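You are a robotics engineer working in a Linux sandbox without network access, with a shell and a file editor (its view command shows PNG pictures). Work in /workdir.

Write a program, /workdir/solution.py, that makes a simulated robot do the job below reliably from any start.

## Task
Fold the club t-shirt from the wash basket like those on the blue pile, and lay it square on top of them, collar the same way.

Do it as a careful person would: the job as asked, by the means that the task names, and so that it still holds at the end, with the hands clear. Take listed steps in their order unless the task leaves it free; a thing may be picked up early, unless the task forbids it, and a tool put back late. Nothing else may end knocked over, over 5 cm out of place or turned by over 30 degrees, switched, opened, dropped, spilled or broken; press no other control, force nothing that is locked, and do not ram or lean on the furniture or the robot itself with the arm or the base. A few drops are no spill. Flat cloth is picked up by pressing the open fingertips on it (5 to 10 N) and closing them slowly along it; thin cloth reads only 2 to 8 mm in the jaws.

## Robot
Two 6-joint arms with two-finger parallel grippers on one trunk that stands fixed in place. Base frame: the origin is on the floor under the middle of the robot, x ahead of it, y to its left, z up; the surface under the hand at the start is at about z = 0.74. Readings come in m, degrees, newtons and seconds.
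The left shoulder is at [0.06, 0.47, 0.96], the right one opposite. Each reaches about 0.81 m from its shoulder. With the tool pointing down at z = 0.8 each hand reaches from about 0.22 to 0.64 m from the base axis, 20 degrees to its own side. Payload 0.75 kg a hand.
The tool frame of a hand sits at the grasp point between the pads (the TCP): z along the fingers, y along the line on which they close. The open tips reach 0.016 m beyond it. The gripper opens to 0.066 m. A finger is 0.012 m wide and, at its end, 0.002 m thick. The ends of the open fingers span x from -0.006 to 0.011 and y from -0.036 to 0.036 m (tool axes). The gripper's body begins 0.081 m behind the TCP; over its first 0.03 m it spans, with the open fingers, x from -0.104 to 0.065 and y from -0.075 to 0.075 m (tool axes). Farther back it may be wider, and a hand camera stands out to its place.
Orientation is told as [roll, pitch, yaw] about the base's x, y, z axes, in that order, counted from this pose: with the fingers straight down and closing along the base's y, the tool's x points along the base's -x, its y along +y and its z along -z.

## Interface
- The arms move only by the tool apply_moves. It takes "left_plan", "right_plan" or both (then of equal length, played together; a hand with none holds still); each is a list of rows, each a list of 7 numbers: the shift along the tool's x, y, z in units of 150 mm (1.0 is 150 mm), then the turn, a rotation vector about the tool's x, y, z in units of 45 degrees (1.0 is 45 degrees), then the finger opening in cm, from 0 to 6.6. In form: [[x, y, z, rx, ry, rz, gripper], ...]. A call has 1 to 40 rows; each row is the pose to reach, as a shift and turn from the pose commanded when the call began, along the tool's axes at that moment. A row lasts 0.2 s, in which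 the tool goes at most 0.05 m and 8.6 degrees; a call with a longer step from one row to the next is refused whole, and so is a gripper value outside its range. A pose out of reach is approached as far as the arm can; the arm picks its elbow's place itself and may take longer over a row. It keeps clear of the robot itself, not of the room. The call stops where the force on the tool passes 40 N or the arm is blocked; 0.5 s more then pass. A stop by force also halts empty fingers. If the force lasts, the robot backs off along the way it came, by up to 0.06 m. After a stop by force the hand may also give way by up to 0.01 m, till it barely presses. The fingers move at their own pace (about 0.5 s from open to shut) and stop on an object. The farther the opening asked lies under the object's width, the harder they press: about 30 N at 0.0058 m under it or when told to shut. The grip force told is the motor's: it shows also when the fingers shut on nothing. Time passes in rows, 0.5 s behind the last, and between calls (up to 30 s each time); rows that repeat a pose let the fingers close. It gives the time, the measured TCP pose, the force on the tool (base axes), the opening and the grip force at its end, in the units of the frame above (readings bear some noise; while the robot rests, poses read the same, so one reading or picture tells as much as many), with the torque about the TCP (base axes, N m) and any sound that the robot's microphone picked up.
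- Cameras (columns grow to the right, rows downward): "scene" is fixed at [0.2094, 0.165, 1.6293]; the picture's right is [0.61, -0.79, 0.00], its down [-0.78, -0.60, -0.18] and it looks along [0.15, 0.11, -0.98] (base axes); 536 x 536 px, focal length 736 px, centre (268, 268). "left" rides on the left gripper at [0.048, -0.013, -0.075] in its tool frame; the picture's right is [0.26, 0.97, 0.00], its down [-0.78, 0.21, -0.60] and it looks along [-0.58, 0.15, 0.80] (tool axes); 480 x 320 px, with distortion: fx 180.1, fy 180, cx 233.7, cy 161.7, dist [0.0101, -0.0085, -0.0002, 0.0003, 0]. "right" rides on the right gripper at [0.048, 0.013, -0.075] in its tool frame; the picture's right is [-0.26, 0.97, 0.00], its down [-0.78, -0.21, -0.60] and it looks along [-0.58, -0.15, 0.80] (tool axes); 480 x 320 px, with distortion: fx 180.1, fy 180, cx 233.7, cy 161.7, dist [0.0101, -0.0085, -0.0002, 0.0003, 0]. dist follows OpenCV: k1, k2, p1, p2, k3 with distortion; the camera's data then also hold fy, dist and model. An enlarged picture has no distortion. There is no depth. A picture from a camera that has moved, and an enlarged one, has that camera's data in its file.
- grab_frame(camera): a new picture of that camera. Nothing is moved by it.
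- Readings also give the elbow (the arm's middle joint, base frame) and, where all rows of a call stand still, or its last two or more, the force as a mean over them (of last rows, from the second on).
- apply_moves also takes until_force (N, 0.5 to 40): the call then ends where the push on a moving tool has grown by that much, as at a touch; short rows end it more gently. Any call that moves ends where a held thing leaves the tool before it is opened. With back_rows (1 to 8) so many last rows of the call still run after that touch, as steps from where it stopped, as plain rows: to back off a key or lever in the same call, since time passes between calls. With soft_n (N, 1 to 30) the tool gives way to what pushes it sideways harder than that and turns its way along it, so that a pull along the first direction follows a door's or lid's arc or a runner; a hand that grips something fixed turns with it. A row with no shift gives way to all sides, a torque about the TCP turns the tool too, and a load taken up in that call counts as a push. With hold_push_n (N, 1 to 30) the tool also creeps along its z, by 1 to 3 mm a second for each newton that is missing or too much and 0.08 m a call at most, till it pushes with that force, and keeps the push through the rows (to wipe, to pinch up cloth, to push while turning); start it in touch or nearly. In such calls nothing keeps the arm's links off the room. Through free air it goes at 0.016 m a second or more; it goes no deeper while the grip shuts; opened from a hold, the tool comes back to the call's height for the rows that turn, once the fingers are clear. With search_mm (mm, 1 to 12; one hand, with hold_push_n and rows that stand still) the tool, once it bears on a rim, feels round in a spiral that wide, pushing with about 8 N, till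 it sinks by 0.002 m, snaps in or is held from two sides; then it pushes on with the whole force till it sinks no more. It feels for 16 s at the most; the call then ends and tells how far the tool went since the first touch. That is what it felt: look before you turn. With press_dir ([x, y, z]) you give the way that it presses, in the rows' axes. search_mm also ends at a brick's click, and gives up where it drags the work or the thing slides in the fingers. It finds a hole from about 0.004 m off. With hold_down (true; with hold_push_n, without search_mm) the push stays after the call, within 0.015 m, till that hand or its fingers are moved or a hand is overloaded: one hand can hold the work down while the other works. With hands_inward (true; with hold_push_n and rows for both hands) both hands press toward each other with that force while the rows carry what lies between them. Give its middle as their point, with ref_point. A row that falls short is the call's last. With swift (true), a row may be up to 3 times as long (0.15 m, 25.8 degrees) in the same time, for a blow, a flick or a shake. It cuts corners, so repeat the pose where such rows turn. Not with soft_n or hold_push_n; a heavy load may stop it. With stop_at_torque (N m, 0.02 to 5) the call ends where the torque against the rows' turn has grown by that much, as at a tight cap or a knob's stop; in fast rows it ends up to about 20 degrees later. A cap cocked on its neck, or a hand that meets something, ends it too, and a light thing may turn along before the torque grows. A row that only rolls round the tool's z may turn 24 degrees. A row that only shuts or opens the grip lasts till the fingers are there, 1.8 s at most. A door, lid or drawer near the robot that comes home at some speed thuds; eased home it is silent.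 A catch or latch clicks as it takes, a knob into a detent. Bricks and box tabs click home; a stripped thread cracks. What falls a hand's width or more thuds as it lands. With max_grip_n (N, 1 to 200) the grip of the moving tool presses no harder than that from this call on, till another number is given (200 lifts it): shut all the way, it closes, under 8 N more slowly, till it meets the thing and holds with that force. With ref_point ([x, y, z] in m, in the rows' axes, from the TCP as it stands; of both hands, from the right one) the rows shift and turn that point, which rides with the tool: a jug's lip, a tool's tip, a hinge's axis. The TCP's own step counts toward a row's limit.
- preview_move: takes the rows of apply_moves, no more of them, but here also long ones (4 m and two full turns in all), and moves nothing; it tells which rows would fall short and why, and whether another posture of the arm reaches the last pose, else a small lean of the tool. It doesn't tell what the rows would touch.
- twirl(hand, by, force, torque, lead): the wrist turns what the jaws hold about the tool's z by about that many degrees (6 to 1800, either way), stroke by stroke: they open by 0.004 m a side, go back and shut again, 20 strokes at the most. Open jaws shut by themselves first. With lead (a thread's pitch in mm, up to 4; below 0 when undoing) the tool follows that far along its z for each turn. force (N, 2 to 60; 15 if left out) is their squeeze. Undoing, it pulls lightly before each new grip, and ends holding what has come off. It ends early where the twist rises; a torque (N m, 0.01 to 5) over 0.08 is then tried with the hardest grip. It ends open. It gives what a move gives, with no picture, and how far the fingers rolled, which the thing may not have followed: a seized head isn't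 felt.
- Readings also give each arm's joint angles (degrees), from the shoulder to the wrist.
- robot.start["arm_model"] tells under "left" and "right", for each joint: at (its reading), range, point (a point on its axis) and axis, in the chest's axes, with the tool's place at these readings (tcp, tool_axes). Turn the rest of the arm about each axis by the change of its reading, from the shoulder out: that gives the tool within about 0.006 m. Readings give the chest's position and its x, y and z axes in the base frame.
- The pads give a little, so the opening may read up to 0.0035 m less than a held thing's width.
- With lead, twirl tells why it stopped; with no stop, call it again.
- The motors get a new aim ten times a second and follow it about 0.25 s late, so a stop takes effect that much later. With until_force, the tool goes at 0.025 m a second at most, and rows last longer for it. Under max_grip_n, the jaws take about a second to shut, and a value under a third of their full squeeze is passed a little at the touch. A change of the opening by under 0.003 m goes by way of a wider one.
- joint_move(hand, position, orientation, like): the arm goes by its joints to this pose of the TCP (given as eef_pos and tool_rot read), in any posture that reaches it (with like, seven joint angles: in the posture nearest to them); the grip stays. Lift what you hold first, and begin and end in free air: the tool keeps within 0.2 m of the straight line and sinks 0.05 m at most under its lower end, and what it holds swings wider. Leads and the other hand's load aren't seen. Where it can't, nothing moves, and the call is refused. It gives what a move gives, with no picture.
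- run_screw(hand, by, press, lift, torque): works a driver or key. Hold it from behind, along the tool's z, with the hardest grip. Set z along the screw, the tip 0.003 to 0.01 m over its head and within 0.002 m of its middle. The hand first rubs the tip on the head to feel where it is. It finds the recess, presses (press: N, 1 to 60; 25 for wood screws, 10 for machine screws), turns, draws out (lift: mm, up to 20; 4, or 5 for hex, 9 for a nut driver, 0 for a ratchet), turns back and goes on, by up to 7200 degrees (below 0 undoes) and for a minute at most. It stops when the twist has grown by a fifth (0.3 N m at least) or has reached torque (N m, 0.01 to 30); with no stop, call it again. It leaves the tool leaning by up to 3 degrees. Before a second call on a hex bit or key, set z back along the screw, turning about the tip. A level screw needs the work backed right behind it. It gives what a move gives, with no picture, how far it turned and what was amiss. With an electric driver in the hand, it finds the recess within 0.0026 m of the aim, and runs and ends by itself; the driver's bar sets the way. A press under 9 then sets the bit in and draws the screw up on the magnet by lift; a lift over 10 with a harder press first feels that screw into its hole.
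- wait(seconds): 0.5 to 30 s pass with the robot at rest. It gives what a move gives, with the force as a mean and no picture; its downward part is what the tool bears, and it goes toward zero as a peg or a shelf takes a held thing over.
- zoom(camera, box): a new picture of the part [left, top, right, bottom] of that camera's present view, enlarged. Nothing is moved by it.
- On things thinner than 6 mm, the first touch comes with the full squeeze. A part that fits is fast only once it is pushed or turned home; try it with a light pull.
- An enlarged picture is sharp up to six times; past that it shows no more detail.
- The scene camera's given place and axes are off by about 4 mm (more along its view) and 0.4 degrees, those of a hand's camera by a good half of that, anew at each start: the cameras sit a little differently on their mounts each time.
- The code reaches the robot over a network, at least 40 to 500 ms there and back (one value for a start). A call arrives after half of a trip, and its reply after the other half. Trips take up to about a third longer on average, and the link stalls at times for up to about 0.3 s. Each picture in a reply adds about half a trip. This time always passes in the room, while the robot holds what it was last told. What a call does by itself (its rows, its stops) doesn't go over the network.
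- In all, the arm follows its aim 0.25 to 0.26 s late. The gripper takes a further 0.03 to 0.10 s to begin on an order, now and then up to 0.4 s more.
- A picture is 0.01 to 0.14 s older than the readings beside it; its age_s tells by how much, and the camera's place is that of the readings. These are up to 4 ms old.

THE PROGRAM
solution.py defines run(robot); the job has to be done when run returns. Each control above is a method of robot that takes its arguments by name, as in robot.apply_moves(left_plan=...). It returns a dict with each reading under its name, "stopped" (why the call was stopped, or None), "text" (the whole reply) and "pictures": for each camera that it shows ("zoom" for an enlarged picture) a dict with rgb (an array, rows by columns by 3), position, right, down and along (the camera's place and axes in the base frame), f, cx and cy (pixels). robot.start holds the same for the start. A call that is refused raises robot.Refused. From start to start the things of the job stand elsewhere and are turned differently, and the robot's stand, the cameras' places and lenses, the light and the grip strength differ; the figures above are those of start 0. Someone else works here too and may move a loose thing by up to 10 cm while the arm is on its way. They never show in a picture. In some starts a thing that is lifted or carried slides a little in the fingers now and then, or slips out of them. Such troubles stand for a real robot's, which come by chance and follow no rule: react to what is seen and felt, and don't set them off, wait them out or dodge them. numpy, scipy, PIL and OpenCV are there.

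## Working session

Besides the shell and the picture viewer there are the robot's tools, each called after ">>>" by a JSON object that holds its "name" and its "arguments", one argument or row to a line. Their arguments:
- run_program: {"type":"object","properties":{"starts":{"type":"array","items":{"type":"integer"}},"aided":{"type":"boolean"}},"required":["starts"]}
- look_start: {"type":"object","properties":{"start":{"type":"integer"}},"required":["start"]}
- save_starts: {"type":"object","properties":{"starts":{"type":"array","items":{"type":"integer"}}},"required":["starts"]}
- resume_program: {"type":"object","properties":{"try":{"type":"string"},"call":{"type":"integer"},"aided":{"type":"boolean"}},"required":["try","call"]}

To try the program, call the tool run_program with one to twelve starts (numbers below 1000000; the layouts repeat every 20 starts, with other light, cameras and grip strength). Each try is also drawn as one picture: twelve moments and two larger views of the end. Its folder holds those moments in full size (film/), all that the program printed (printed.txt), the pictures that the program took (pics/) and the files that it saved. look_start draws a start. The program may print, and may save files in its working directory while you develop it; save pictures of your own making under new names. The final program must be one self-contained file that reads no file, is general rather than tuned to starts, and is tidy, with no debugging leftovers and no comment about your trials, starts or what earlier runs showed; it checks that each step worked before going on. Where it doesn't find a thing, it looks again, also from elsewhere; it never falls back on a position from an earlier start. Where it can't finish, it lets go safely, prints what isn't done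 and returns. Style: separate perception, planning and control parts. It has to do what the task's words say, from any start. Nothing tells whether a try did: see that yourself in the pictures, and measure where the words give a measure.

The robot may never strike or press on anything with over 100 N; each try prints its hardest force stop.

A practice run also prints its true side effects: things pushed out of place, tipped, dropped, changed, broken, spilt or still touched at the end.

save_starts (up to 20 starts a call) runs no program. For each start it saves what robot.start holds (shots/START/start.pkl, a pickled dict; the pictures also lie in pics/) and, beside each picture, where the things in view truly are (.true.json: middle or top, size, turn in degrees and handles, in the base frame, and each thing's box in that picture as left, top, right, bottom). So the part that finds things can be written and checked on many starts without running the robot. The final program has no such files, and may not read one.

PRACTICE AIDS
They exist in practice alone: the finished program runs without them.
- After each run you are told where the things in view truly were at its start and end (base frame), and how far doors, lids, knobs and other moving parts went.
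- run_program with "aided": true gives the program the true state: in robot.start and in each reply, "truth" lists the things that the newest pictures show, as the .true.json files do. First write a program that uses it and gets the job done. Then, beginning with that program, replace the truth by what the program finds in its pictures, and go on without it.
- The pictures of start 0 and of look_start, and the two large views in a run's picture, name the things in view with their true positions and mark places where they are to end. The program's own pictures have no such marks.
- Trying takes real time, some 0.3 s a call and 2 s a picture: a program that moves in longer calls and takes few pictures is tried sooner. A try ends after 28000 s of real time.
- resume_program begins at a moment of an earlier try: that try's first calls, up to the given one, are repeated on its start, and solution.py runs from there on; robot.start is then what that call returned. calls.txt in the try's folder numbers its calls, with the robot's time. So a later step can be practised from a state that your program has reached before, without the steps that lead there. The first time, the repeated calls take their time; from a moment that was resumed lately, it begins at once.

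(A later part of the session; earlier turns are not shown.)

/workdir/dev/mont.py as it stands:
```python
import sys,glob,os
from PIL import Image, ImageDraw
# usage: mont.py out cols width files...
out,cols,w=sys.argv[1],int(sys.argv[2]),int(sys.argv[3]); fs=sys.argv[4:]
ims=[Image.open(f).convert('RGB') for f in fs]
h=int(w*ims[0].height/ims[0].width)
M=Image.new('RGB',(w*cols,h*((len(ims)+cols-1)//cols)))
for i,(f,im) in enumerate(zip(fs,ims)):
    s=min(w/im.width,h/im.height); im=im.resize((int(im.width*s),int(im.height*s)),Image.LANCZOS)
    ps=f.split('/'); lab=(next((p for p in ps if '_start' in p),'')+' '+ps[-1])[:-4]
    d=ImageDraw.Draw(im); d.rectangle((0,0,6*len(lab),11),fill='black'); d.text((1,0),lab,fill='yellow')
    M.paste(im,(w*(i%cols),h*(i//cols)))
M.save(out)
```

```bash
cd /workdir && cat solution.py && ls dev runs | head -80
```

```text
import sys; sys.path.insert(0,'/workdir/dev')
from ex import *
def run(robot):
    L,A=resumed(robot)
    b=-107; u,v=heading(b),heading(b+90); e=np.array([0.39,0.06]); nk=np.array([0.357,-0.359])
    m=e+u*((nk-e)@u-0.228); pl=m+0.002*v; pr=m+0.135*v
    pinch({L:(pl,b+90),A:(pr,b+90)},4.0,{L:-20,A:0},tilt={L:25,A:-20})
    def Q(c,h,g=None,s=0,b=b+90): return (at(np.array(c)-(0.068+s)*heading(b),h+0.1*(h-0.04)),pointing(b,25),g),(at(np.array(c)+(0.068+s)*heading(b),h),pointing(b,-20),g)
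    c=(pl+pr)/2
    go2(L,A,[Q(c+0.03*u,0.11),Q(c+0.02*u,0.17)],step=0.03); tr(robot,('scene',))
    go2(L,A,[Q(c-0.07*u,0.14),Q(c-0.14*u,0.08),Q(c-0.16*u,0.04)],step=0.03)
    go2(L,A,[((None,None,4.0),)*2,Q(c-0.165*u,0.15,s=0.0)])
    s=finish(robot,L,A); zoom_at(robot,'scene',[0.42,-0.09,0.76],0.32)
    c=np.array([.42,-.09]) if MOCK else np.array(s['centre'][:2])
    p=at(c,0.022); R=pointing(b+90); hover({A:(p,R)},6.6,0.05); lag=A.pos-A.p
    move({A:[(p-lag,)]},step=0.02)
    move({A:[(at([0.42,-0.35],A.p[2]-TABLE_Z),pointing(90))]},step=0.02); move({A:[(A.p+0.1*UP,)]})
    s=finish(robot,L,A); zoom_at(robot,'scene',[0.42,-0.33,0.76],0.32)
dev:
__pycache__
ctl.py
ex.py
kin.py
mock.py
mont.py
rb.py
show.sh
top.py
vis.py

runs:
002_start1
003_start0
004_start0
005_start0
006_start0
007_start0
007_start1
007_start10
007_start12
007_start15
007_start17
007_start18
007_start19
007_start2
007_start3
007_start5
007_start7
008_start25
008_start45
008_start5
008_start65
009_start25
009_start45
009_start5
009_start65
010_start5
011_start5
012_start5
013_start5
014_start1
014_start18
014_start5
015_start0
015_start10
015_start18
015_start2
015_start3
015_start5
016_start12
016_start15
016_start2
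016_start3
016_start5
016_start7
017_start12
018_start12
019_start12
020_start12
021_start12
022_start12
023_start12
024_start12
025_start12
026_start12
027_start12
028_start12
```

```bash
cd /workdir && cat dev/rb.py && cat dev/ex.py && cat dev/kin.py && cat dev/show.sh
```

```text
import time, os
from kin import *
TABLE_Z = 0.74
_log = None
def log(*a):
    global _log
    if _log is None: _log = open('log.txt', 'w')
    print(*a, file=_log, flush=True)
def start_no():
    return int(os.environ.get('START') or os.getcwd().split('_start')[1].split('_')[0])
def angle(a, b):
    return np.degrees(np.arccos(np.clip((np.sum(a * b) - 1) / 2, -1, 1)))
def heading(deg):
    return np.array([np.cos(np.radians(deg)), np.sin(np.radians(deg))])
def bearing(v):
    return np.degrees(np.arctan2(v[1], v[0]))
def wrap(deg, period=360):
    return (deg + period / 2) % period - period / 2
def at(xy, h):
    return np.array([xy[0], xy[1], TABLE_Z + h])
def pointing(yaw, tilt=0.0):
    return turn(UP, yaw) @ turn([0, -1, 0], tilt) @ TOOL_DOWN
class OutOfReach(Exception): pass
HAND_BODY = np.array([[x, y, z] for x, y in ((0, .075), (0, -.075), (-.104, 0), (.08, .03), (.08, -.03)) for z in (-.08, -.12)])
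def easy(hand, p, R, m=3):
    body = p + HAND_BODY @ R.T
    if m > 3 and np.any((body[:, 0] < 0.19) & (body[:, 2] < 0.86)): return False
    q = ik(hand, p, R)
    return q is not None and margin(q) > m and q[3] > 20 + 2 * m and q[5] > 8 + 2 * m and abs(q[4]) < 120 - 3 * m
def tip_drop(R, g):
    """How far the lowest point of the fingertips lies under the TCP."""
    return -min((R @ [x, y, 0.016])[2] for x in (-0.006, 0.006) for y in (-g / 200, g / 200))

class Arm:
    def __init__(self, robot, hand):
        self.robot, self.hand = robot, hand
        self.read(robot.start)
        self.p, self.R = self.pos + [0, 0, 0.006], self.rot.copy()
        if robot.start['clock'] == 0: self.R = TOOL_DOWN.copy()
        self.g = 6.6 if self.gap > 0.02 else 0.0
    def read(self, r):
        h = self.hand
        self.pos = np.array(r[h + '_eef_pos']); self.rot = from_rpy(r[h + '_tool_rot'])
        self.gap = r[h + '_finger_gap']; self.force = np.array(r[h + '_ft_force']); self.q = np.array(r[h + '_joint angles'])
    def az(self, p):
        return bearing(np.array(p[:2]) - SHOULDER[self.hand][:2])
    def row(self, p, R, g):
        if not easy(self.hand, p, R, 0): raise OutOfReach(self.hand, p, ik(self.hand, p, R))
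        return [float(v) for v in (*(self.R.T @ (p - self.p) / 0.15), *(Rot.from_matrix(self.R.T @ R).as_rotvec(degrees=True) / 45), g)]
    def lean(self, p, R):
        if easy(self.hand, p, R): return R
        ok = [t for t in range(-40, 150, 3) if easy(self.hand, p, pointing(self.az(p), t))]
        if ok:
            ax = np.cross(R[:, 2], pointing(self.az(p), np.median(ok))[:, 2])
            for a in range(130):
                Q = turn(ax, a) @ R
                if easy(self.hand, p, Q): return Q
        raise OutOfReach(self.hand, p)
    def level(self, p, yaw, slack=60, side=None, rise=0.05, tilt=0):
        """Orientation with a level closing line, as upright and as near the yaw as reach allows."""
        side = self.az(p) if side is None else side
        yaw = side + wrap(yaw - side, 180)
        tries = sorted(((d, t) for d in range(-slack, slack + 1, 5) for t in range(-42, 43, 2)), key=lambda c: c[0] ** 2 * 2 + (c[1] - tilt) ** 2)
        for d, t in tries:
            R = pointing(yaw + d, t)
            if easy(self.hand, p, R, 6) and easy(self.hand, p + rise * UP, R, 5): return R
        raise OutOfReach(self.hand, p, 'level')
    def line(self, start, goal, n):
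        p0, R0, g0 = start
        p1, R1, g1 = [s if v is None else v for s, v in zip(start, (*goal, None, None))]
        rv = Rot.from_matrix(R0.T @ self.lean(p1, R1)).as_rotvec()
        out = []
        for s in np.arange(1, n + 1) / n:
            p = p0 + (p1 - p0) * s
            out.append((p, self.lean(p, R0 @ Rot.from_rotvec(rv * s).as_matrix()), g1))
        return out
    def arc(self, p, R, g=None, step=0.09, ang=20):
        q0, q1 = ik(self.hand, self.p, self.R), ik(self.hand, p, R)
        if q0 is None: q0 = self.q
        if margin(q1) < 0: raise OutOfReach(self.hand, p, q1)
        g = self.g if g is None else g
        for n in range(1, 80):
            out = [(*fk(self.hand, q0 + (q1 - q0) * k / n), g) for k in range(1, n)] + [(np.array(p, float), R, g)]
            if coarseness([self.pose] + out, step, ang) <= 1: return out
    @property
    def pose(self): return self.p, self.R, self.g

def coarseness(poses, step, ang):
    return max(max(np.linalg.norm(b[0] - a[0]) / step, angle(a[1], b[1]) / ang) for a, b in zip(poses, poses[1:]))

def play(paths, **kw):
    n = max(len(p) for p in paths.values())
    paths = {a: p + [p[-1]] * (n - len(p)) for a, p in paths.items()}
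    robot = next(iter(paths)).robot
    for i in range(0, n, 40):
        t = time.time()
        r = robot.apply_moves(**{a.hand + '_plan': [a.row(*x) for x in p[i:i + 40]] for a, p in paths.items()}, **kw)
        short = bool(r['stopped']) or 'out of reach' in r['text']
        extra = [l for l in r['text'].split('\n') if not l.startswith(('left_', 'right_', 'chest', 'clock')) and 'joints allow' not in l]
        for a, p in paths.items():
            a.read(r); a.p, a.R, a.g = p[i:i + 40][-1]
            log(f"{r['clock']:.1f} {a.hand[0]} {a.p.round(3)} e{((a.pos-a.p)*1000).round(0).astype(int)} F{a.force.round().astype(int)} tilt {np.degrees(np.arccos(-a.R[2,2].clip(-1,1))):.0f} gap {a.gap*1000:.1f} t{time.time()-t:.0f}", r['stopped'] or '', *extra)
            if short: a.p, a.R = a.pos.copy(), a.rot.copy()
        if short: return False
    return True

def move(goals, step=0.04, ang=8.0, **kw):
    """goals: {arm: [(p, R, g), ...]}, the same number for each arm; None keeps a value."""
    paths = {a: [a.pose] for a in goals}
    for leg in zip(*goals.values()):
        n = 1
        while True:
            parts = {a: a.line(paths[a][-1], w, n) for a, w in zip(goals, leg)}
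            c = max(coarseness([paths[a][-1]] + parts[a], step, ang) for a in goals)
            if c <= 1: break
            if n > 80: raise OutOfReach('jump')
            n = max(n + 1, int(n * c))
        for a in goals: paths[a] += parts[a]
    return play({a: p[1:] for a, p in paths.items()}, **kw)

def travel(goals):
    return play({a: a.arc(*w) for a, w in goals.items()}, swift=True)

def hover(spots, g, h=0.03):
    """spots: {arm: (p, R)}"""
    travel({a: (p + (h + 0.06) * UP, a.lean(p + (h + 0.06) * UP, R), g) for a, (p, R) in spots.items()})
    move({a: [(p + h * UP, R)] for a, (p, R) in spots.items()}, step=0.03)

def pinch(grips, g=4.0, side=None, slack=60, tilt={}):
    """grips: {arm: (xy, yaw)}"""
    spots = {}
    for a, (xy, yaw) in grips.items():
        R = a.level(at(xy, 0.016), yaw, slack, side=side and side.get(a), tilt=tilt.get(a, 0))
        spots[a] = (at(xy, tip_drop(R, g) + 0.002), R)
    hover(spots, g, 0.025)
    lag = {a: a.pos - a.p for a in spots}; free = {a: a.force[2] for a in spots}
    move({a: [(p - lag[a] - 0.003 * UP,)] for a, (p, R) in spots.items()}, step=0.012)
    for _ in range(4):
        more = [a for a in spots if a.force[2] - free[a] < 4]
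        if not more: break
        move({a: [(a.p - 0.003 * UP,)] for a in more})
    move({a: [(None, None, 0.0)] for a in spots})
    return lag

def thing(r, name):
    return next((t for t in r.get('truth', []) if t['name'].startswith(name)), None)
def tr(robot, cams=('scene', 'right', 'left'), tag=''):
    for c in cams:
        s = thing(robot.grab_frame(camera=c), 'blue club')
        if s:
            log(tag, 'corners', s['own_corners'], 'neck', s['neck'], 'open', s['lies_open'], 'top', s['top_z']); return s
def look(robot, A, y=-0.25, tag=''):
    travel({A: (*fk('right', [A.az([0.45, y]), -18, 0, 54, 0, 117, 168]), 0.0)})
    s = tr(robot, ('right',), tag); robot.zoom(camera='right', box=[90, 0, 390, 200]); return s
def save_state(arms):
    log('STATE', {a.hand: (a.p.round(5).tolist(), to_rpy(a.R).round(3).tolist(), a.g) for a in arms})
def set_state(arms, st):
    for a in arms: a.p, a.R, a.g = np.array(st[a.hand][0]), from_rpy(st[a.hand][1]), st[a.hand][2]
from rb import *
MOCK=bool(os.environ.get('START'))
TAB={0:(.225,.39),1:(.175,.34),17:(.175,.34),5:(.175,.24),3:(.175,.14),10:(.225,.29),19:(.225,.29),**{k:(.225,.09) for k in (2,7,12,15,18)}}
def rim(c,yaw): return np.array(c[:2])-0.112*heading(yaw+90)
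def carry(a,c0,y0,way,lift=0.008):
    p=at(rim(c0,y0),0.042); side=-90 if a.hand=='left' else 90
    R=a.level(p,y0,0,side); hover({a:(p,R)},5.0,0.05); lag=a.pos-a.p
    move({a:[(p-lag,),(None,None,0.0)]},step=0.025)
    goals=[(a.p+lift*UP,)]+[(at(rim(c,y),0.042+lift)-lag,turn(UP,y-y0)@R) for c,y in way]
    e=goals[-1][0]
    move({a:goals+[(e-lift*UP,),(None,None,4.0),(e+(0.09-lift)*UP,)]},step=0.035)
def drag(A,end,d,length=0.5):
    top=at(end-d*length,length+0.08)
    move({A:[(at(A.p[:2],0.25),)]},step=0.048)
    R=A.lean(top,pointing(A.az(top)))
    play({A:A.arc(top,R,None,0.048,8.3)})
    e=at(end,0.03)
    move({A:[(top-0.07*UP,),(e,A.level(e,bearing(d))),(None,None,6.0),(e+0.12*UP+[*(0.03*d),0],)]},step=0.045)
def home(a): return (at([0.33,0.42 if a.hand=='left' else -0.45],0.3),pointing(0),5.0)
def to_diagonal(robot,L,A):
    near,end=TAB[start_no()%20]
    b=thing(robot.start,'wash'); c=np.array(b['centre'][:2]); yaw=b['yaw']
    hy=min(end-0.09,0.12); park=np.array([near+0.465,hy-0.63])
    travel({L:home(L),A:home(A)})
    if c[1]>0.03:
        carry(L,c,yaw,[([0.42,0.0],-90)]); c=np.array([0.42,0.0]); yaw=-90
        travel({L:home(L)})
    carry(A,c,yaw,[([park[0]-0.04,-0.28],-90),(park,-90)])
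    p=at(park,0.07); R=A.level(p,0); hover({A:(p,R)},6.0,0.06)
    move({A:[(p,),(None,None,0.0)]},step=0.025)
    e=np.array([0.38,min(hy,0.05)+0.02]); d=heading(100)
    drag(A,e-0.1*d,d,0.3)
    for k in range(3):
        s=look(robot,A); C=np.array(s['own_corners'])[:,:2]; i=np.argmin(C@d); j=np.argmax(C@d); log('pick',i,j)
        if MOCK: i,j=2,0; C[i]=e-0.47*d; C[j]=e
        if k and j<2 and (C[j]-C[i])@d>0.4: break
        pinch({A:(C[i]+0.022*d,bearing(d)+90)},3.4)
        drag(A,e,d)
    pinch({L:(C[j]-0.025*d,bearing(d)),A:(C[i]+0.025*d,bearing(d))},3.4,{L:-80,A:100})
    return i,j
U=heading(-77); V=heading(13)
def pair(L,A,pl,span,h,tilt=15,g=None):
    return (at(pl,h),pointing(-77,tilt),g),(at(np.array(pl)+span*U,h),pointing(103,tilt),g)
def go2(L,A,ways,**kw): return move({L:[w[0] for w in ways],A:[w[1] for w in ways]},**kw)
from vis import project
def zoom_at(robot,cam,p,size):
    c=robot.grab_frame(camera=cam)['pictures'][cam]; u,v=project(c,np.array(p)); r=size/2*c['f']/np.linalg.norm(np.array(p)-c['position'])
    return robot.zoom(camera=cam,box=[int(u-r),int(v-r),int(u+r),int(v+r)])
def resumed(robot):
    A=Arm(robot,'right'); L=Arm(robot,'left')
    if MOCK: travel({L:home(L),A:home(A)}); look(robot,A)
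    else: set_state([L,A],{'left': ([0.33, 0.42, 1.04], [0.0, 0.0, 0.0], 5.0), 'right': ([0.26123, -0.35648, 1.32855], [6.047, 26.364, -137.155], 0.0)})
    return L,A
def finish(robot,L,A):
    travel({L:home(L),A:(*fk('right', [A.az([0.45, -0.25]), -18, 0, 54, 0, 117, 168]), 0.0)}); return tr(robot,('scene','right'))
def v3(v): return np.array([v[0],v[1],0.0])
def flip(robot,L,A,pl,pr,u,v,dl,dr):
    pinch({L:(pl,bearing(u)),A:(pr,bearing(u))},3.6,{L:-80,A:100})
    ws=[]; RL,RA=L.R,A.R; ax=np.cross(UP,v3(v))
    for t in (30,60,90,120,150,180):
        c,s=(1-np.cos(np.radians(t)))/2,np.sin(np.radians(t)); T=turn(ax,30*t/180)
        ws.append(((at(pl+dl*c*v,0.02+0.012*c+0.4*dl*s),T@RL),(at(pr+dr*c*v,0.02+0.012*c+0.38*dr*s),T@RA)))
    go2(L,A,ws,step=0.03)
    go2(L,A,[((None,None,3.0),)*2,((L.p+0.1*UP+0.03*v3(v),),(A.p+0.1*UP+0.03*v3(v),))])
def pile_look(robot,A,c=(0.433,-0.888)):
    az=A.az(c); p=at(np.array(c)+0.0*heading(az),0.36); travel({A:(p,A.lean(p,pointing(az,8)),0.0)})
    tr(robot,('right',)); robot.zoom(camera='right',box=[130,0,340,140])
    p=at(np.array(c)+[0.0,0.26],0.17); travel({A:(p,pointing(-90,62)@turn(UP,175),0.0)})
    robot.zoom(camera='right',box=[130,0,340,140])
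def aim(a,target,d,yaw=None,tilt0=0,side=None):
    az=a.az(target) if side is None else side
    for t in range(tilt0,80,2):
        R=pointing(az,t)@turn(UP,0 if yaw is None else wrap(az-yaw))
        sy=1 if a.hand=='right' else -1
        p=np.array(target)-R@(np.array([0.048,0.013*sy,-0.075])+d*np.array([-0.119,-0.03*sy,0.992]))
        if easy(a.hand,p,R) and p[0]>0.24: return p,R,0.0
    raise OutOfReach('aim')
def pile_look(robot,A,c=(0.433,-0.888)):
    travel({A:aim(A,at(c,0.06),0.58,-90)}); robot.zoom(camera='right',box=[135,0,333,132]); tr(robot,('right',))
    travel({A:aim(A,at(c,0.06),0.42,-90-165,52,-90)}); robot.zoom(camera='right',box=[135,0,333,132])
def P(xy,b,sp,hl,hr,g=None,roll=0,tilt=15):
    T=turn(v3(heading(b)),roll)
    return (at(xy,hl),T@pointing(b,tilt),g),(at(np.array(xy)+np.sqrt(sp**2-(hl-hr)**2)*heading(b),hr),T@pointing(b+180,tilt),g)
import numpy as np, cv2
from scipy.spatial.transform import Rotation as Rot

TOOL_DOWN = np.diag([-1.0, 1.0, -1.0])
UP = np.array([0.0, 0.0, 1.0])
SHOULDER = {'left': np.array([0.06, 0.47, 0.96]), 'right': np.array([0.06, -0.47, 0.96])}
L1, L2, L3, BEND = 0.3059, 0.300, 0.1997, 11.25
RANGE = np.array([[-175, 175], [-104, 70], [0, 0], [2, 178], [-175, 175], [-105, 126], [-175, 175]], float)

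def unit(v):
    v = np.asarray(v, float)
    return v / np.linalg.norm(v)

def from_rpy(rpy):
    return Rot.from_euler('xyz', rpy, degrees=True).as_matrix() @ TOOL_DOWN

def to_rpy(R):
    return Rot.from_matrix(R @ TOOL_DOWN).as_euler('xyz', degrees=True)

def turn(axis, deg):
    return cv2.Rodrigues(unit(axis) * np.radians(deg))[0]

def fk(hand, q):
    s = 1 if hand == 'right' else -1
    A = turn(UP, s * q[0])
    e = SHOULDER[hand] + A @ turn([0, 1, 0], q[1] + BEND) @ UP * L1
    F = A @ turn([0, 1, 0], q[1] + q[3])
    w = e + F @ UP * L2
    R = F @ turn(UP, s * q[4]) @ turn([0, 1, 0], q[5]) @ turn(UP, s * q[6])
    return w + R[:, 2] * L3, R

def ik(hand, p, R, flip=False):
    s = 1 if hand == 'right' else -1
    w = np.asarray(p) - R[:, 2] * L3 - SHOULDER[hand]
    az = np.degrees(np.arctan2(w[1], w[0]))
    r, d = np.hypot(w[0], w[1]), np.linalg.norm(w)
    if d > L1 + L2 - 0.002 or d < 0.1:
        return None
    a = np.degrees(np.arccos((L1**2 + d * d - L2**2) / (2 * L1 * d)))
    b = np.degrees(np.arccos((L2**2 + d * d - L1**2) / (2 * L2 * d)))
    el = np.degrees(np.arctan2(r, w[2]))
    q1 = el - a - BEND
    F = turn(UP, az) @ turn([0, 1, 0], el + b)
    M = F.T @ R
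    q5 = np.degrees(np.arccos(np.clip(M[2, 2], -1, 1)))
    q4 = np.degrees(np.arctan2(M[1, 2], M[0, 2]))
    q6 = np.degrees(np.arctan2(M[2, 1], -M[2, 0]))
    if flip:
        q4, q5, q6 = (q4 + 360) % 360 - 180, -q5, (q6 + 360) % 360 - 180
    return np.array([s * az, q1, 0, el + b - q1, s * q4, q5, s * q6])

def margin(q):
    if q is None:
        return -999
    m = np.minimum(q - RANGE[:, 0], RANGE[:, 1] - q)
    return np.delete(m, 2).min()
#!/bin/bash
# show.sh [loglines] [cols] [width]: last run's log tail and pictures
cd /workdir; d=$(ls -d runs/* | tail -1); date +%T; cut -c1-170 $d/log.txt | tail -${1:-12}
python3 dev/mont.py pics/m.png ${2:-3} ${3:-420} $(ls $d/pics/*.png | tail -n +2)
```

>>> {"name": "resume_program", "arguments": {
  "try": "028_start12",
  "call": 81,
  "aided": true
}}

```text
start 12: the program ran to its end; ended at 230 s after 21 calls; force stops 0; side effects: none; picture: runs/029_start12/film.png
truly, at the start (base frame, m): blue club t-shirt middle [0.43, -0.129, 0.776], its own corners (two of the hem, then the upper outer ends) [[0.413, -0.168, 0.746], [0.409, -0.109, 0.745], [0.379, -0.053, 0.745], [0.48, -0.166, 0.745]], the middle of its top edge [0.428, -0.065, 0.769], 20% lying open; wash basket middle [0.421, -0.13, 0.77], turned -75.0 degrees
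truly, at the end (base frame, m): blue club t-shirt middle [0.423, -0.342, 0.755], its own corners (two of the hem, then the upper outer ends) [[0.4, -0.37, 0.741], [0.408, -0.368, 0.741], [0.481, -0.416, 0.741], [0.471, -0.325, 0.747]], the middle of its top edge [0.554, -0.318, 0.742], 27% lying open
```

```bash
cd /workdir && dev/show.sh 40 3 420
```

```text
23:45:47
194.0 l [ 0.339 -0.115  0.844] e[-13  -2 -15] F[-2  4  0] tilt 34 gap 40.1 t1 
194.0 r [ 0.466 -0.154  0.844] e[-2 -7 -1] F[-1  0  0] tilt 20 gap 39.9 t1 
195.4 l [ 0.339 -0.115  0.784] e[-9 -3 -7] F[ 1 -1  0] tilt 34 gap 40.1 t2 
195.4 r [ 0.466 -0.154  0.784] e[ 1 -4  1] F[0 0 1] tilt 20 gap 39.9 t2 
196.9 l [ 0.348 -0.112  0.763] e[-10  -5   1] F[-2  2  7] tilt 34 gap 39.9 t6 
196.9 r [ 0.465 -0.15   0.755] e[ 1 -5  4] F[-2 -3  9] tilt 20 gap 40.1 t6 
202.7 l [ 0.348 -0.112  0.763] e[-5 -5  0] F[-1 -1 10] tilt 34 gap 4.8 t29 
202.7 r [ 0.465 -0.15   0.755] e[ 2 -2  3] F[ 0 -1 10] tilt 20 gap 7.7 t29 
205.0 l [ 0.331 -0.134  0.923] e[ -8   2 -38] F[-1  0 -1] tilt 27 gap 4.8 t15 
205.0 r [ 0.461 -0.173  0.91 ] e[ -3  -5 -20] F[-1  0 -2] tilt 20 gap 7.5 t15 
 corners [[0.402, -0.06, 0.743], [0.398, -0.067, 0.741], [0.306, -0.192, 0.742], [0.396, -0.214, 0.757]] neck [0.376, -0.305, 0.742] open 0.29 top 0.891
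208.3 l [0.384 0.038 0.78 ] e[-7 -4 -4] F[ 1 -1  1] tilt 25 gap 4.8 t19 
208.3 r [ 0.514 -0.001  0.78 ] e[-3 -2 -6] F[ 0 -1  0] tilt 19 gap 7.1 t19 
210.4 l [0.385 0.043 0.901] e[-11   3 -21] F[ 0  0 -2] tilt 25 gap 39.8 t11 
210.4 r [0.515 0.004 0.89 ] e[ -6  -6 -30] F[ 0  1 -1] tilt 21 gap 40.1 t11 
212.8 l [0.33 0.42 1.04] e[-3 -6 -6] F[1 0 1] tilt 0 gap 49.6 t2 
212.8 r [ 0.261 -0.356  1.329] e[ 0 -1  3] F[-1  1  1] tilt 27 gap 0.0 t2 
 corners [[0.408, -0.033, 0.741], [0.405, -0.042, 0.741], [0.34, -0.092, 0.741], [0.429, -0.11, 0.751]] neck [0.413, -0.192, 0.742] open 0.27 top 0.782
216.5 r [ 0.427 -0.061  0.872] e[ 0 -3 -9] F[0 0 0] tilt 0 gap 66.0 t1 
218.0 r [ 0.427 -0.061  0.812] e[ 1 -3 -6] F[0 1 1] tilt 0 gap 66.0 t1 
219.4 r [ 0.426 -0.058  0.768] e[ 4 -4 -2] F[ 0 -2  5] tilt 0 gap 66.0 t5 
223.4 r [ 0.42  -0.35   0.768] e[ 1  8 -3] F[2 3 8] tilt 0 gap 66.0 t41 
224.8 r [ 0.42  -0.35   0.868] e[ -7   1 -13] F[ 0  0 -1] tilt 0 gap 66.0 t22 
228.0 l [0.33 0.42 1.04] e[-4 -5 -6] F[ 0 -1  0] tilt 0 gap 49.6 t2 
228.0 r [ 0.261 -0.356  1.329] e[-2 -2 -5] F[-1  0  0] tilt 27 gap 0.0 t2 
 corners [[0.4, -0.37, 0.741], [0.408, -0.368, 0.741], [0.481, -0.416, 0.741], [0.471, -0.325, 0.747]] neck [0.554, -0.318, 0.742] open 0.27 top 0.782
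```

View /workdir/pics/m.png

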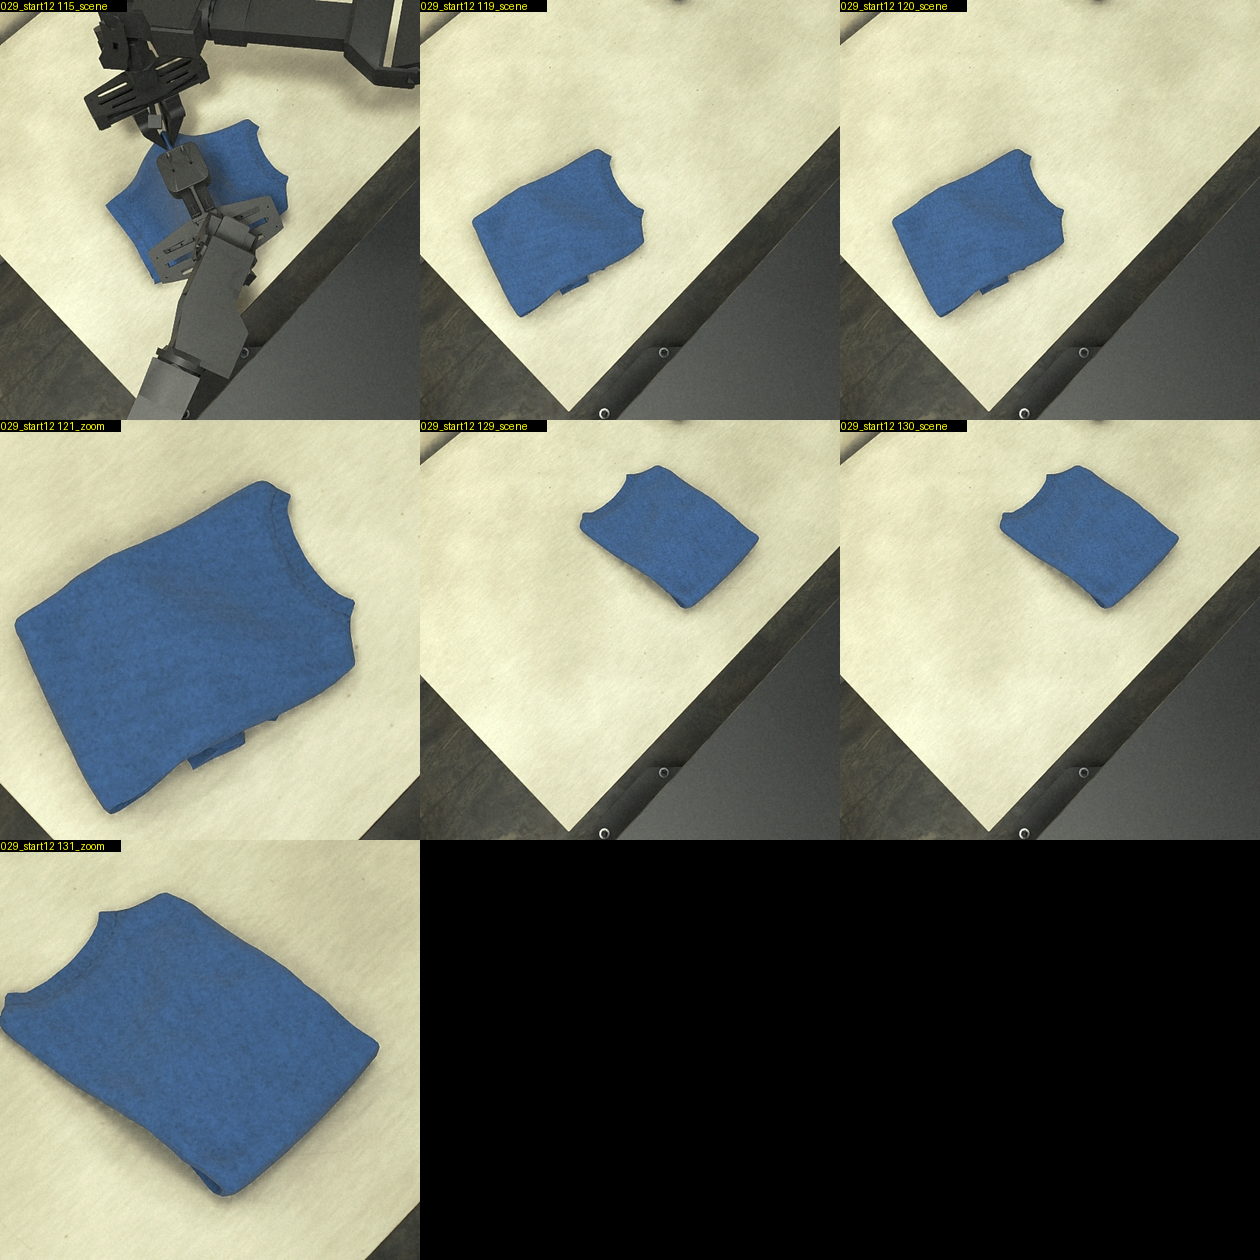

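View /workdir/runs/029_start12/film.png

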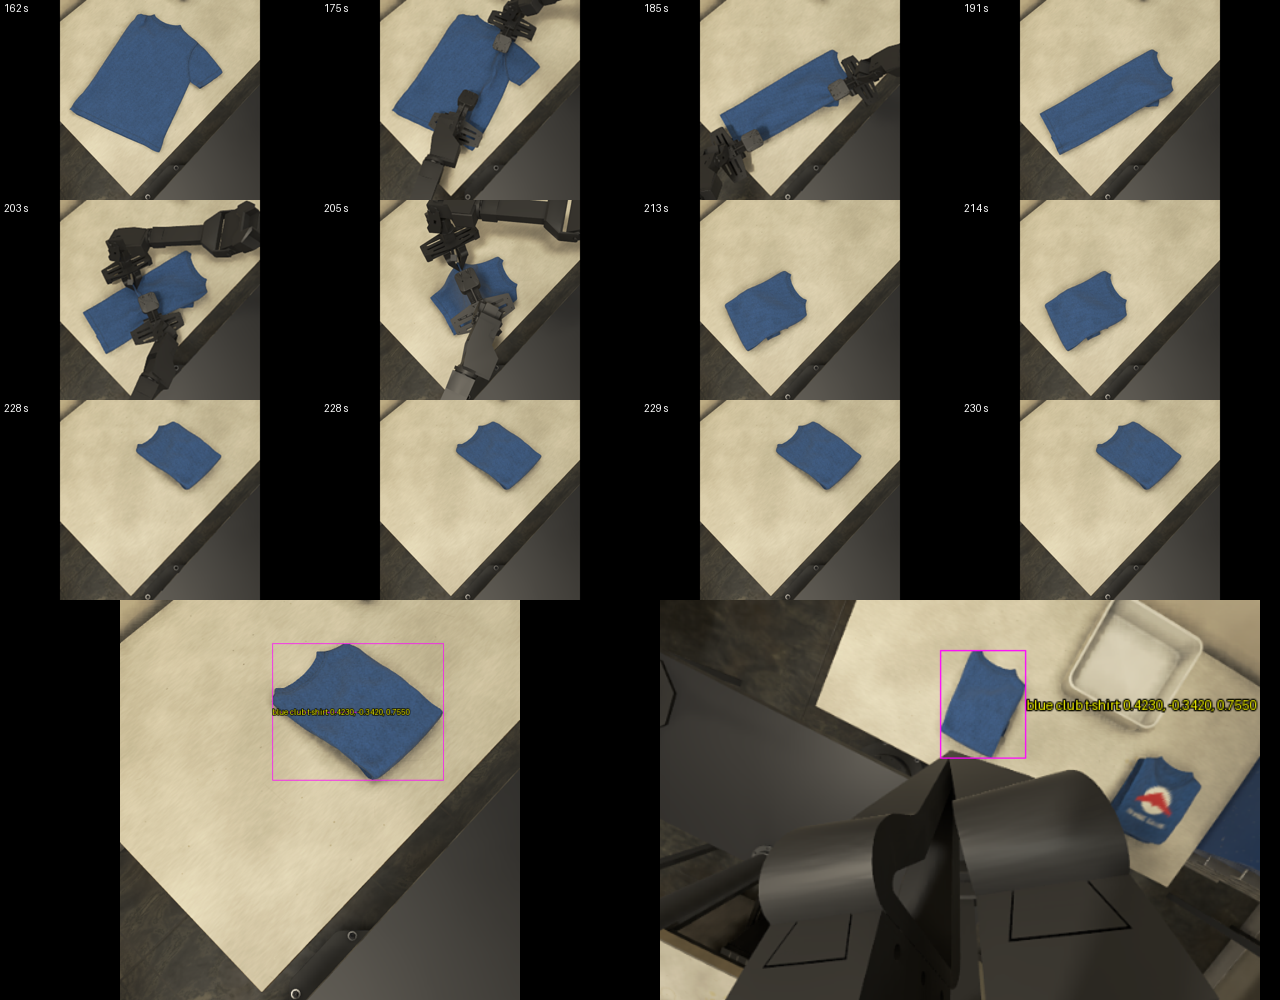

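```bash
cd /workdir
ls runs/028_start12 runs/029_start12; tail -32 runs/029_start12/calls.txt | cut -c1-120; cat runs/028_start12/log.txt | cut -c1-150 | head -40; cat dev/mock.py
```

```text
runs/028_start12:
calls.txt
film
film.png
log.txt
pics
printed.txt
solution.py

runs/029_start12:
calls.txt
film
film.png
log.txt
pics
printed.txt
solution.py
71 162.7 s grab_frame
72 166.3 s apply_moves
73 167.8 s apply_moves
74 169.2 s apply_moves
75 175.0 s apply_moves
76 178.5 s apply_moves
77 184.2 s apply_moves
78 184.6 s grab_frame
79 187.8 s apply_moves
80 191.0 s apply_moves
81 191.2 s grab_frame
82 194.0 s apply_moves
83 195.4 s apply_moves
84 196.9 s apply_moves
85 202.7 s apply_moves
86 205.0 s apply_moves
87 205.3 s grab_frame
88 208.3 s apply_moves
89 210.4 s apply_moves
90 212.8 s apply_moves
91 213.1 s grab_frame
92 213.6 s grab_frame
93 214.0 s zoom
94 216.5 s apply_moves
95 218.0 s apply_moves
96 219.4 s apply_moves
97 223.4 s apply_moves
98 224.8 s apply_moves
99 228.0 s apply_moves
100 228.2 s grab_frame
101 228.7 s grab_frame
102 229.2 s zoom
166.3 l [ 0.336 -0.049  0.843] e[-12  -2 -17] F[-2  4  0] tilt 2 gap 39.9 t3 
166.3 r [ 0.452 -0.4    0.843] e[-1  1  0] F[0 1 0] tilt 0 gap 39.9 t3 
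167.8 l [ 0.336 -0.049  0.783] e[-8 -2 -7] F[ 1 -1  0] tilt 2 gap 39.9 t1 
167.8 r [ 0.452 -0.4    0.783] e[-1  0 -2] F[0 0 1] tilt 0 gap 39.9 t1 
169.2 l [ 0.344 -0.048  0.762] e[-11  -1  -4] F[-3  5  6] tilt 2 gap 39.8 t5 
169.2 r [ 0.453 -0.4    0.757] e[-2  1  1] F[-3  0 14] tilt 0 gap 40.5 t5 
175.0 l [ 0.344 -0.048  0.762] e[-7 -1 -5] F[-1  2  4] tilt 2 gap 3.2 t66 
175.0 r [ 0.453 -0.4    0.757] e[1 1 1] F[-1  0  9] tilt 0 gap 4.6 t66 
178.5 l [0.33 0.07 1.12] e[ -4  -8 -22] F[ 0  0 -1] tilt 15 gap 3.1 t30 
178.5 r [ 0.264 -0.305  1.14 ] e[ -3  -3 -10] F[0 0 1] tilt 15 gap 4.3 t30 
184.2 l [0.39 0.06 0.77] e[-2  0 -9] F[ 2 -2  4] tilt 18 gap 3.1 t46 
184.2 r [ 0.279 -0.304  0.775] e[ 3  1 -1] F[0 0 0] tilt 10 gap 4.3 t46 
187.8 l [0.379 0.074 0.89 ] e[-11   3 -21] F[ 0  0 -1] tilt 15 gap 40.1 t14 
187.8 r [ 0.261 -0.309  0.89 ] e[-7 -4 -7] F[ 0  1 -2] tilt 15 gap 40.3 t14 
191.0 l [0.33 0.42 1.04] e[ 0  0 -2] F[ 2 -1  0] tilt 0 gap 50.2 t2 
191.0 r [ 0.261 -0.356  1.329] e[-4  2 -6] F[ 0  0 -1] tilt 27 gap 0.0 t2 
 corners [[0.433, 0.059, 0.742], [0.426, 0.051, 0.741], [0.276, -0.258, 0.743], [0.371, -0.269, 0.748]] neck [0.357, -0.359, 0.742] open 0.46 top 0.77
194.1 l [ 0.337 -0.121  0.843] e[-13  -2 -16] F[-1  3  1] tilt 38 gap 50.2 t2 
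194.1 r [ 0.478 -0.164  0.844] e[-2 -8 -1] F[-2 -2  1] tilt 20 gap 50.3 t2 
195.9 l [ 0.337 -0.121  0.783] e[-8 -3 -7] F[ 1 -1  1] tilt 38 gap 50.2 t4 
195.9 r [ 0.478 -0.164  0.784] e[ 1 -4 -1] F[ 0 -1  1] tilt 20 gap 50.3 t4 
197.9 l [ 0.345 -0.117  0.763] e[-10  -6   1] F[-2  0  6] tilt 38 gap 50.0 t10 
197.9 r [ 0.478 -0.16   0.757] e[ 0 -4  1] F[ 0 -1 12] tilt 20 gap 50.0 t10 
200.8 l [ 0.345 -0.117  0.763] e[-5 -5  1] F[ 0 -1  8] tilt 38 gap 4.6 t16 
200.8 r [ 0.478 -0.16   0.757] e[ 1 -3  1] F[-3 -1  5] tilt 20 gap 6.5 t16 
204.1 l [ 0.3  -0.19  1.02] e[ -4  -3 -35] F[-1  1 -1] tilt 44 gap 4.1 t16 
204.1 r [ 0.452 -0.19   1.02 ] e[-2 -1 -8] F[-4 -2 -1] tilt 20 gap 6.1 t16 
 corners [[0.274, -0.185, 0.786], [0.415, -0.182, 0.801], [0.372, -0.202, 0.801], [0.337, -0.201, 0.806]] neck [0.419, -0.211, 0.794] open 0.12 top 1.
209.0 l [0.3  0.06 0.78] e[ -8  -1 -10] F[ 1 -3  0] tilt 25 gap 3.9 t19 
209.0 r [0.452 0.06  0.78 ] e[ -5  -3 -10] F[-4 -4  0] tilt 20 gap 5.3 t19 
212.3 l [0.28 0.07 0.89] e[ -6   6 -14] F[ 0 -1 -2] tilt 25 gap 39.9 t12 
212.3 r [0.472 0.07  0.89 ] e[ -9  -3 -31] F[ 1  3 -1] tilt 27 gap 40.3 t12 
215.2 l [0.33 0.42 1.04] e[-4 -6 -5] F[ 1 -1  1] tilt 0 gap 50.0 t1 
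215.2 r [ 0.261 -0.356  1.329] e[-4 -5  1] F[0 1 2] tilt 27 gap 0.0 t1 
 corners [[0.244, -0.092, 0.751], [0.418, -0.09, 0.744], [0.37, -0.104, 0.741], [0.31, -0.1, 0.743]] neck [0.397, -0.128, 0.742] open 0.32 top 0.782
import sys, os, pickle, json, runpy
sys.path.insert(0, '/workdir/dev')
from kin import *
class Mock:
    class Refused(Exception): pass
    def __init__(s, n, things=None):
        s.start = pickle.load(open(f'/workdir/shots/{n%20}/start.pkl', 'rb'))
        s.truth = s.start['truth'] = json.load(open(f'/workdir/shots/{n%20}/pics/000_scene.true.json'))['things']
        s.c = {h: [np.array(s.start[h + '_eef_pos']) + [0, 0, .006], TOOL_DOWN.copy(), 6.6] for h in ('left', 'right')}; s.t = 0; s.mock = True
    def reply(s):
        r = dict(s.start); r['clock'] = s.t; r['text'] = ''
        for h, (p, R, g) in s.c.items():
            r[h + '_eef_pos'] = p; r[h + '_tool_rot'] = to_rpy(R); r[h + '_finger_gap'] = max(g / 100, 0.004); r[h + '_joint angles'] = ik(h, p, R)
        return r
    def apply_moves(s, left_plan=None, right_plan=None, swift=False, **kw):
        for h, pl in (('left', left_plan), ('right', right_plan)):
            if pl is None: continue
            assert len(pl) <= 40
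            p, R, g = s.c[h]; a = np.array([[0] * 7] + pl); k = 3 if swift else 1
            assert np.linalg.norm(np.diff(a[:, :3], axis=0), axis=1).max() * .15 <= .05 * k, 'step'
            rs = Rot.from_rotvec(a[:, 3:6] * 45, degrees=True)
            assert np.degrees((rs[:-1].inv() * rs[1:]).magnitude()).max() <= 8.6 * k, 'turn'
            s.c[h] = [p + R @ a[-1, :3] * .15, R @ rs[-1].as_matrix(), a[-1, 6]]; n = len(pl)
        s.t += .2 * n + .7
        return s.reply()
    def joint_move(s, **k): return s.reply()
    def grab_frame(s, **k): return s.reply()
    def zoom(s, **k): return s.reply()
    def wait(s, **k): return s.reply()
if __name__ == '__main__':
    os.chdir('/tmp')
    for n in sys.argv[1:]:
        os.environ['START'] = n; m = Mock(int(n))
        try: runpy.run_path('/workdir/solution.py')['run'](m); print(n, 'ok', round(m.t))
        except Exception as e:
            import traceback; tb = traceback.extract_tb(e.__traceback__); print(n, 'FAIL', repr(e)[:300], [f.lineno for f in tb if 'solution' in f.filename])
```

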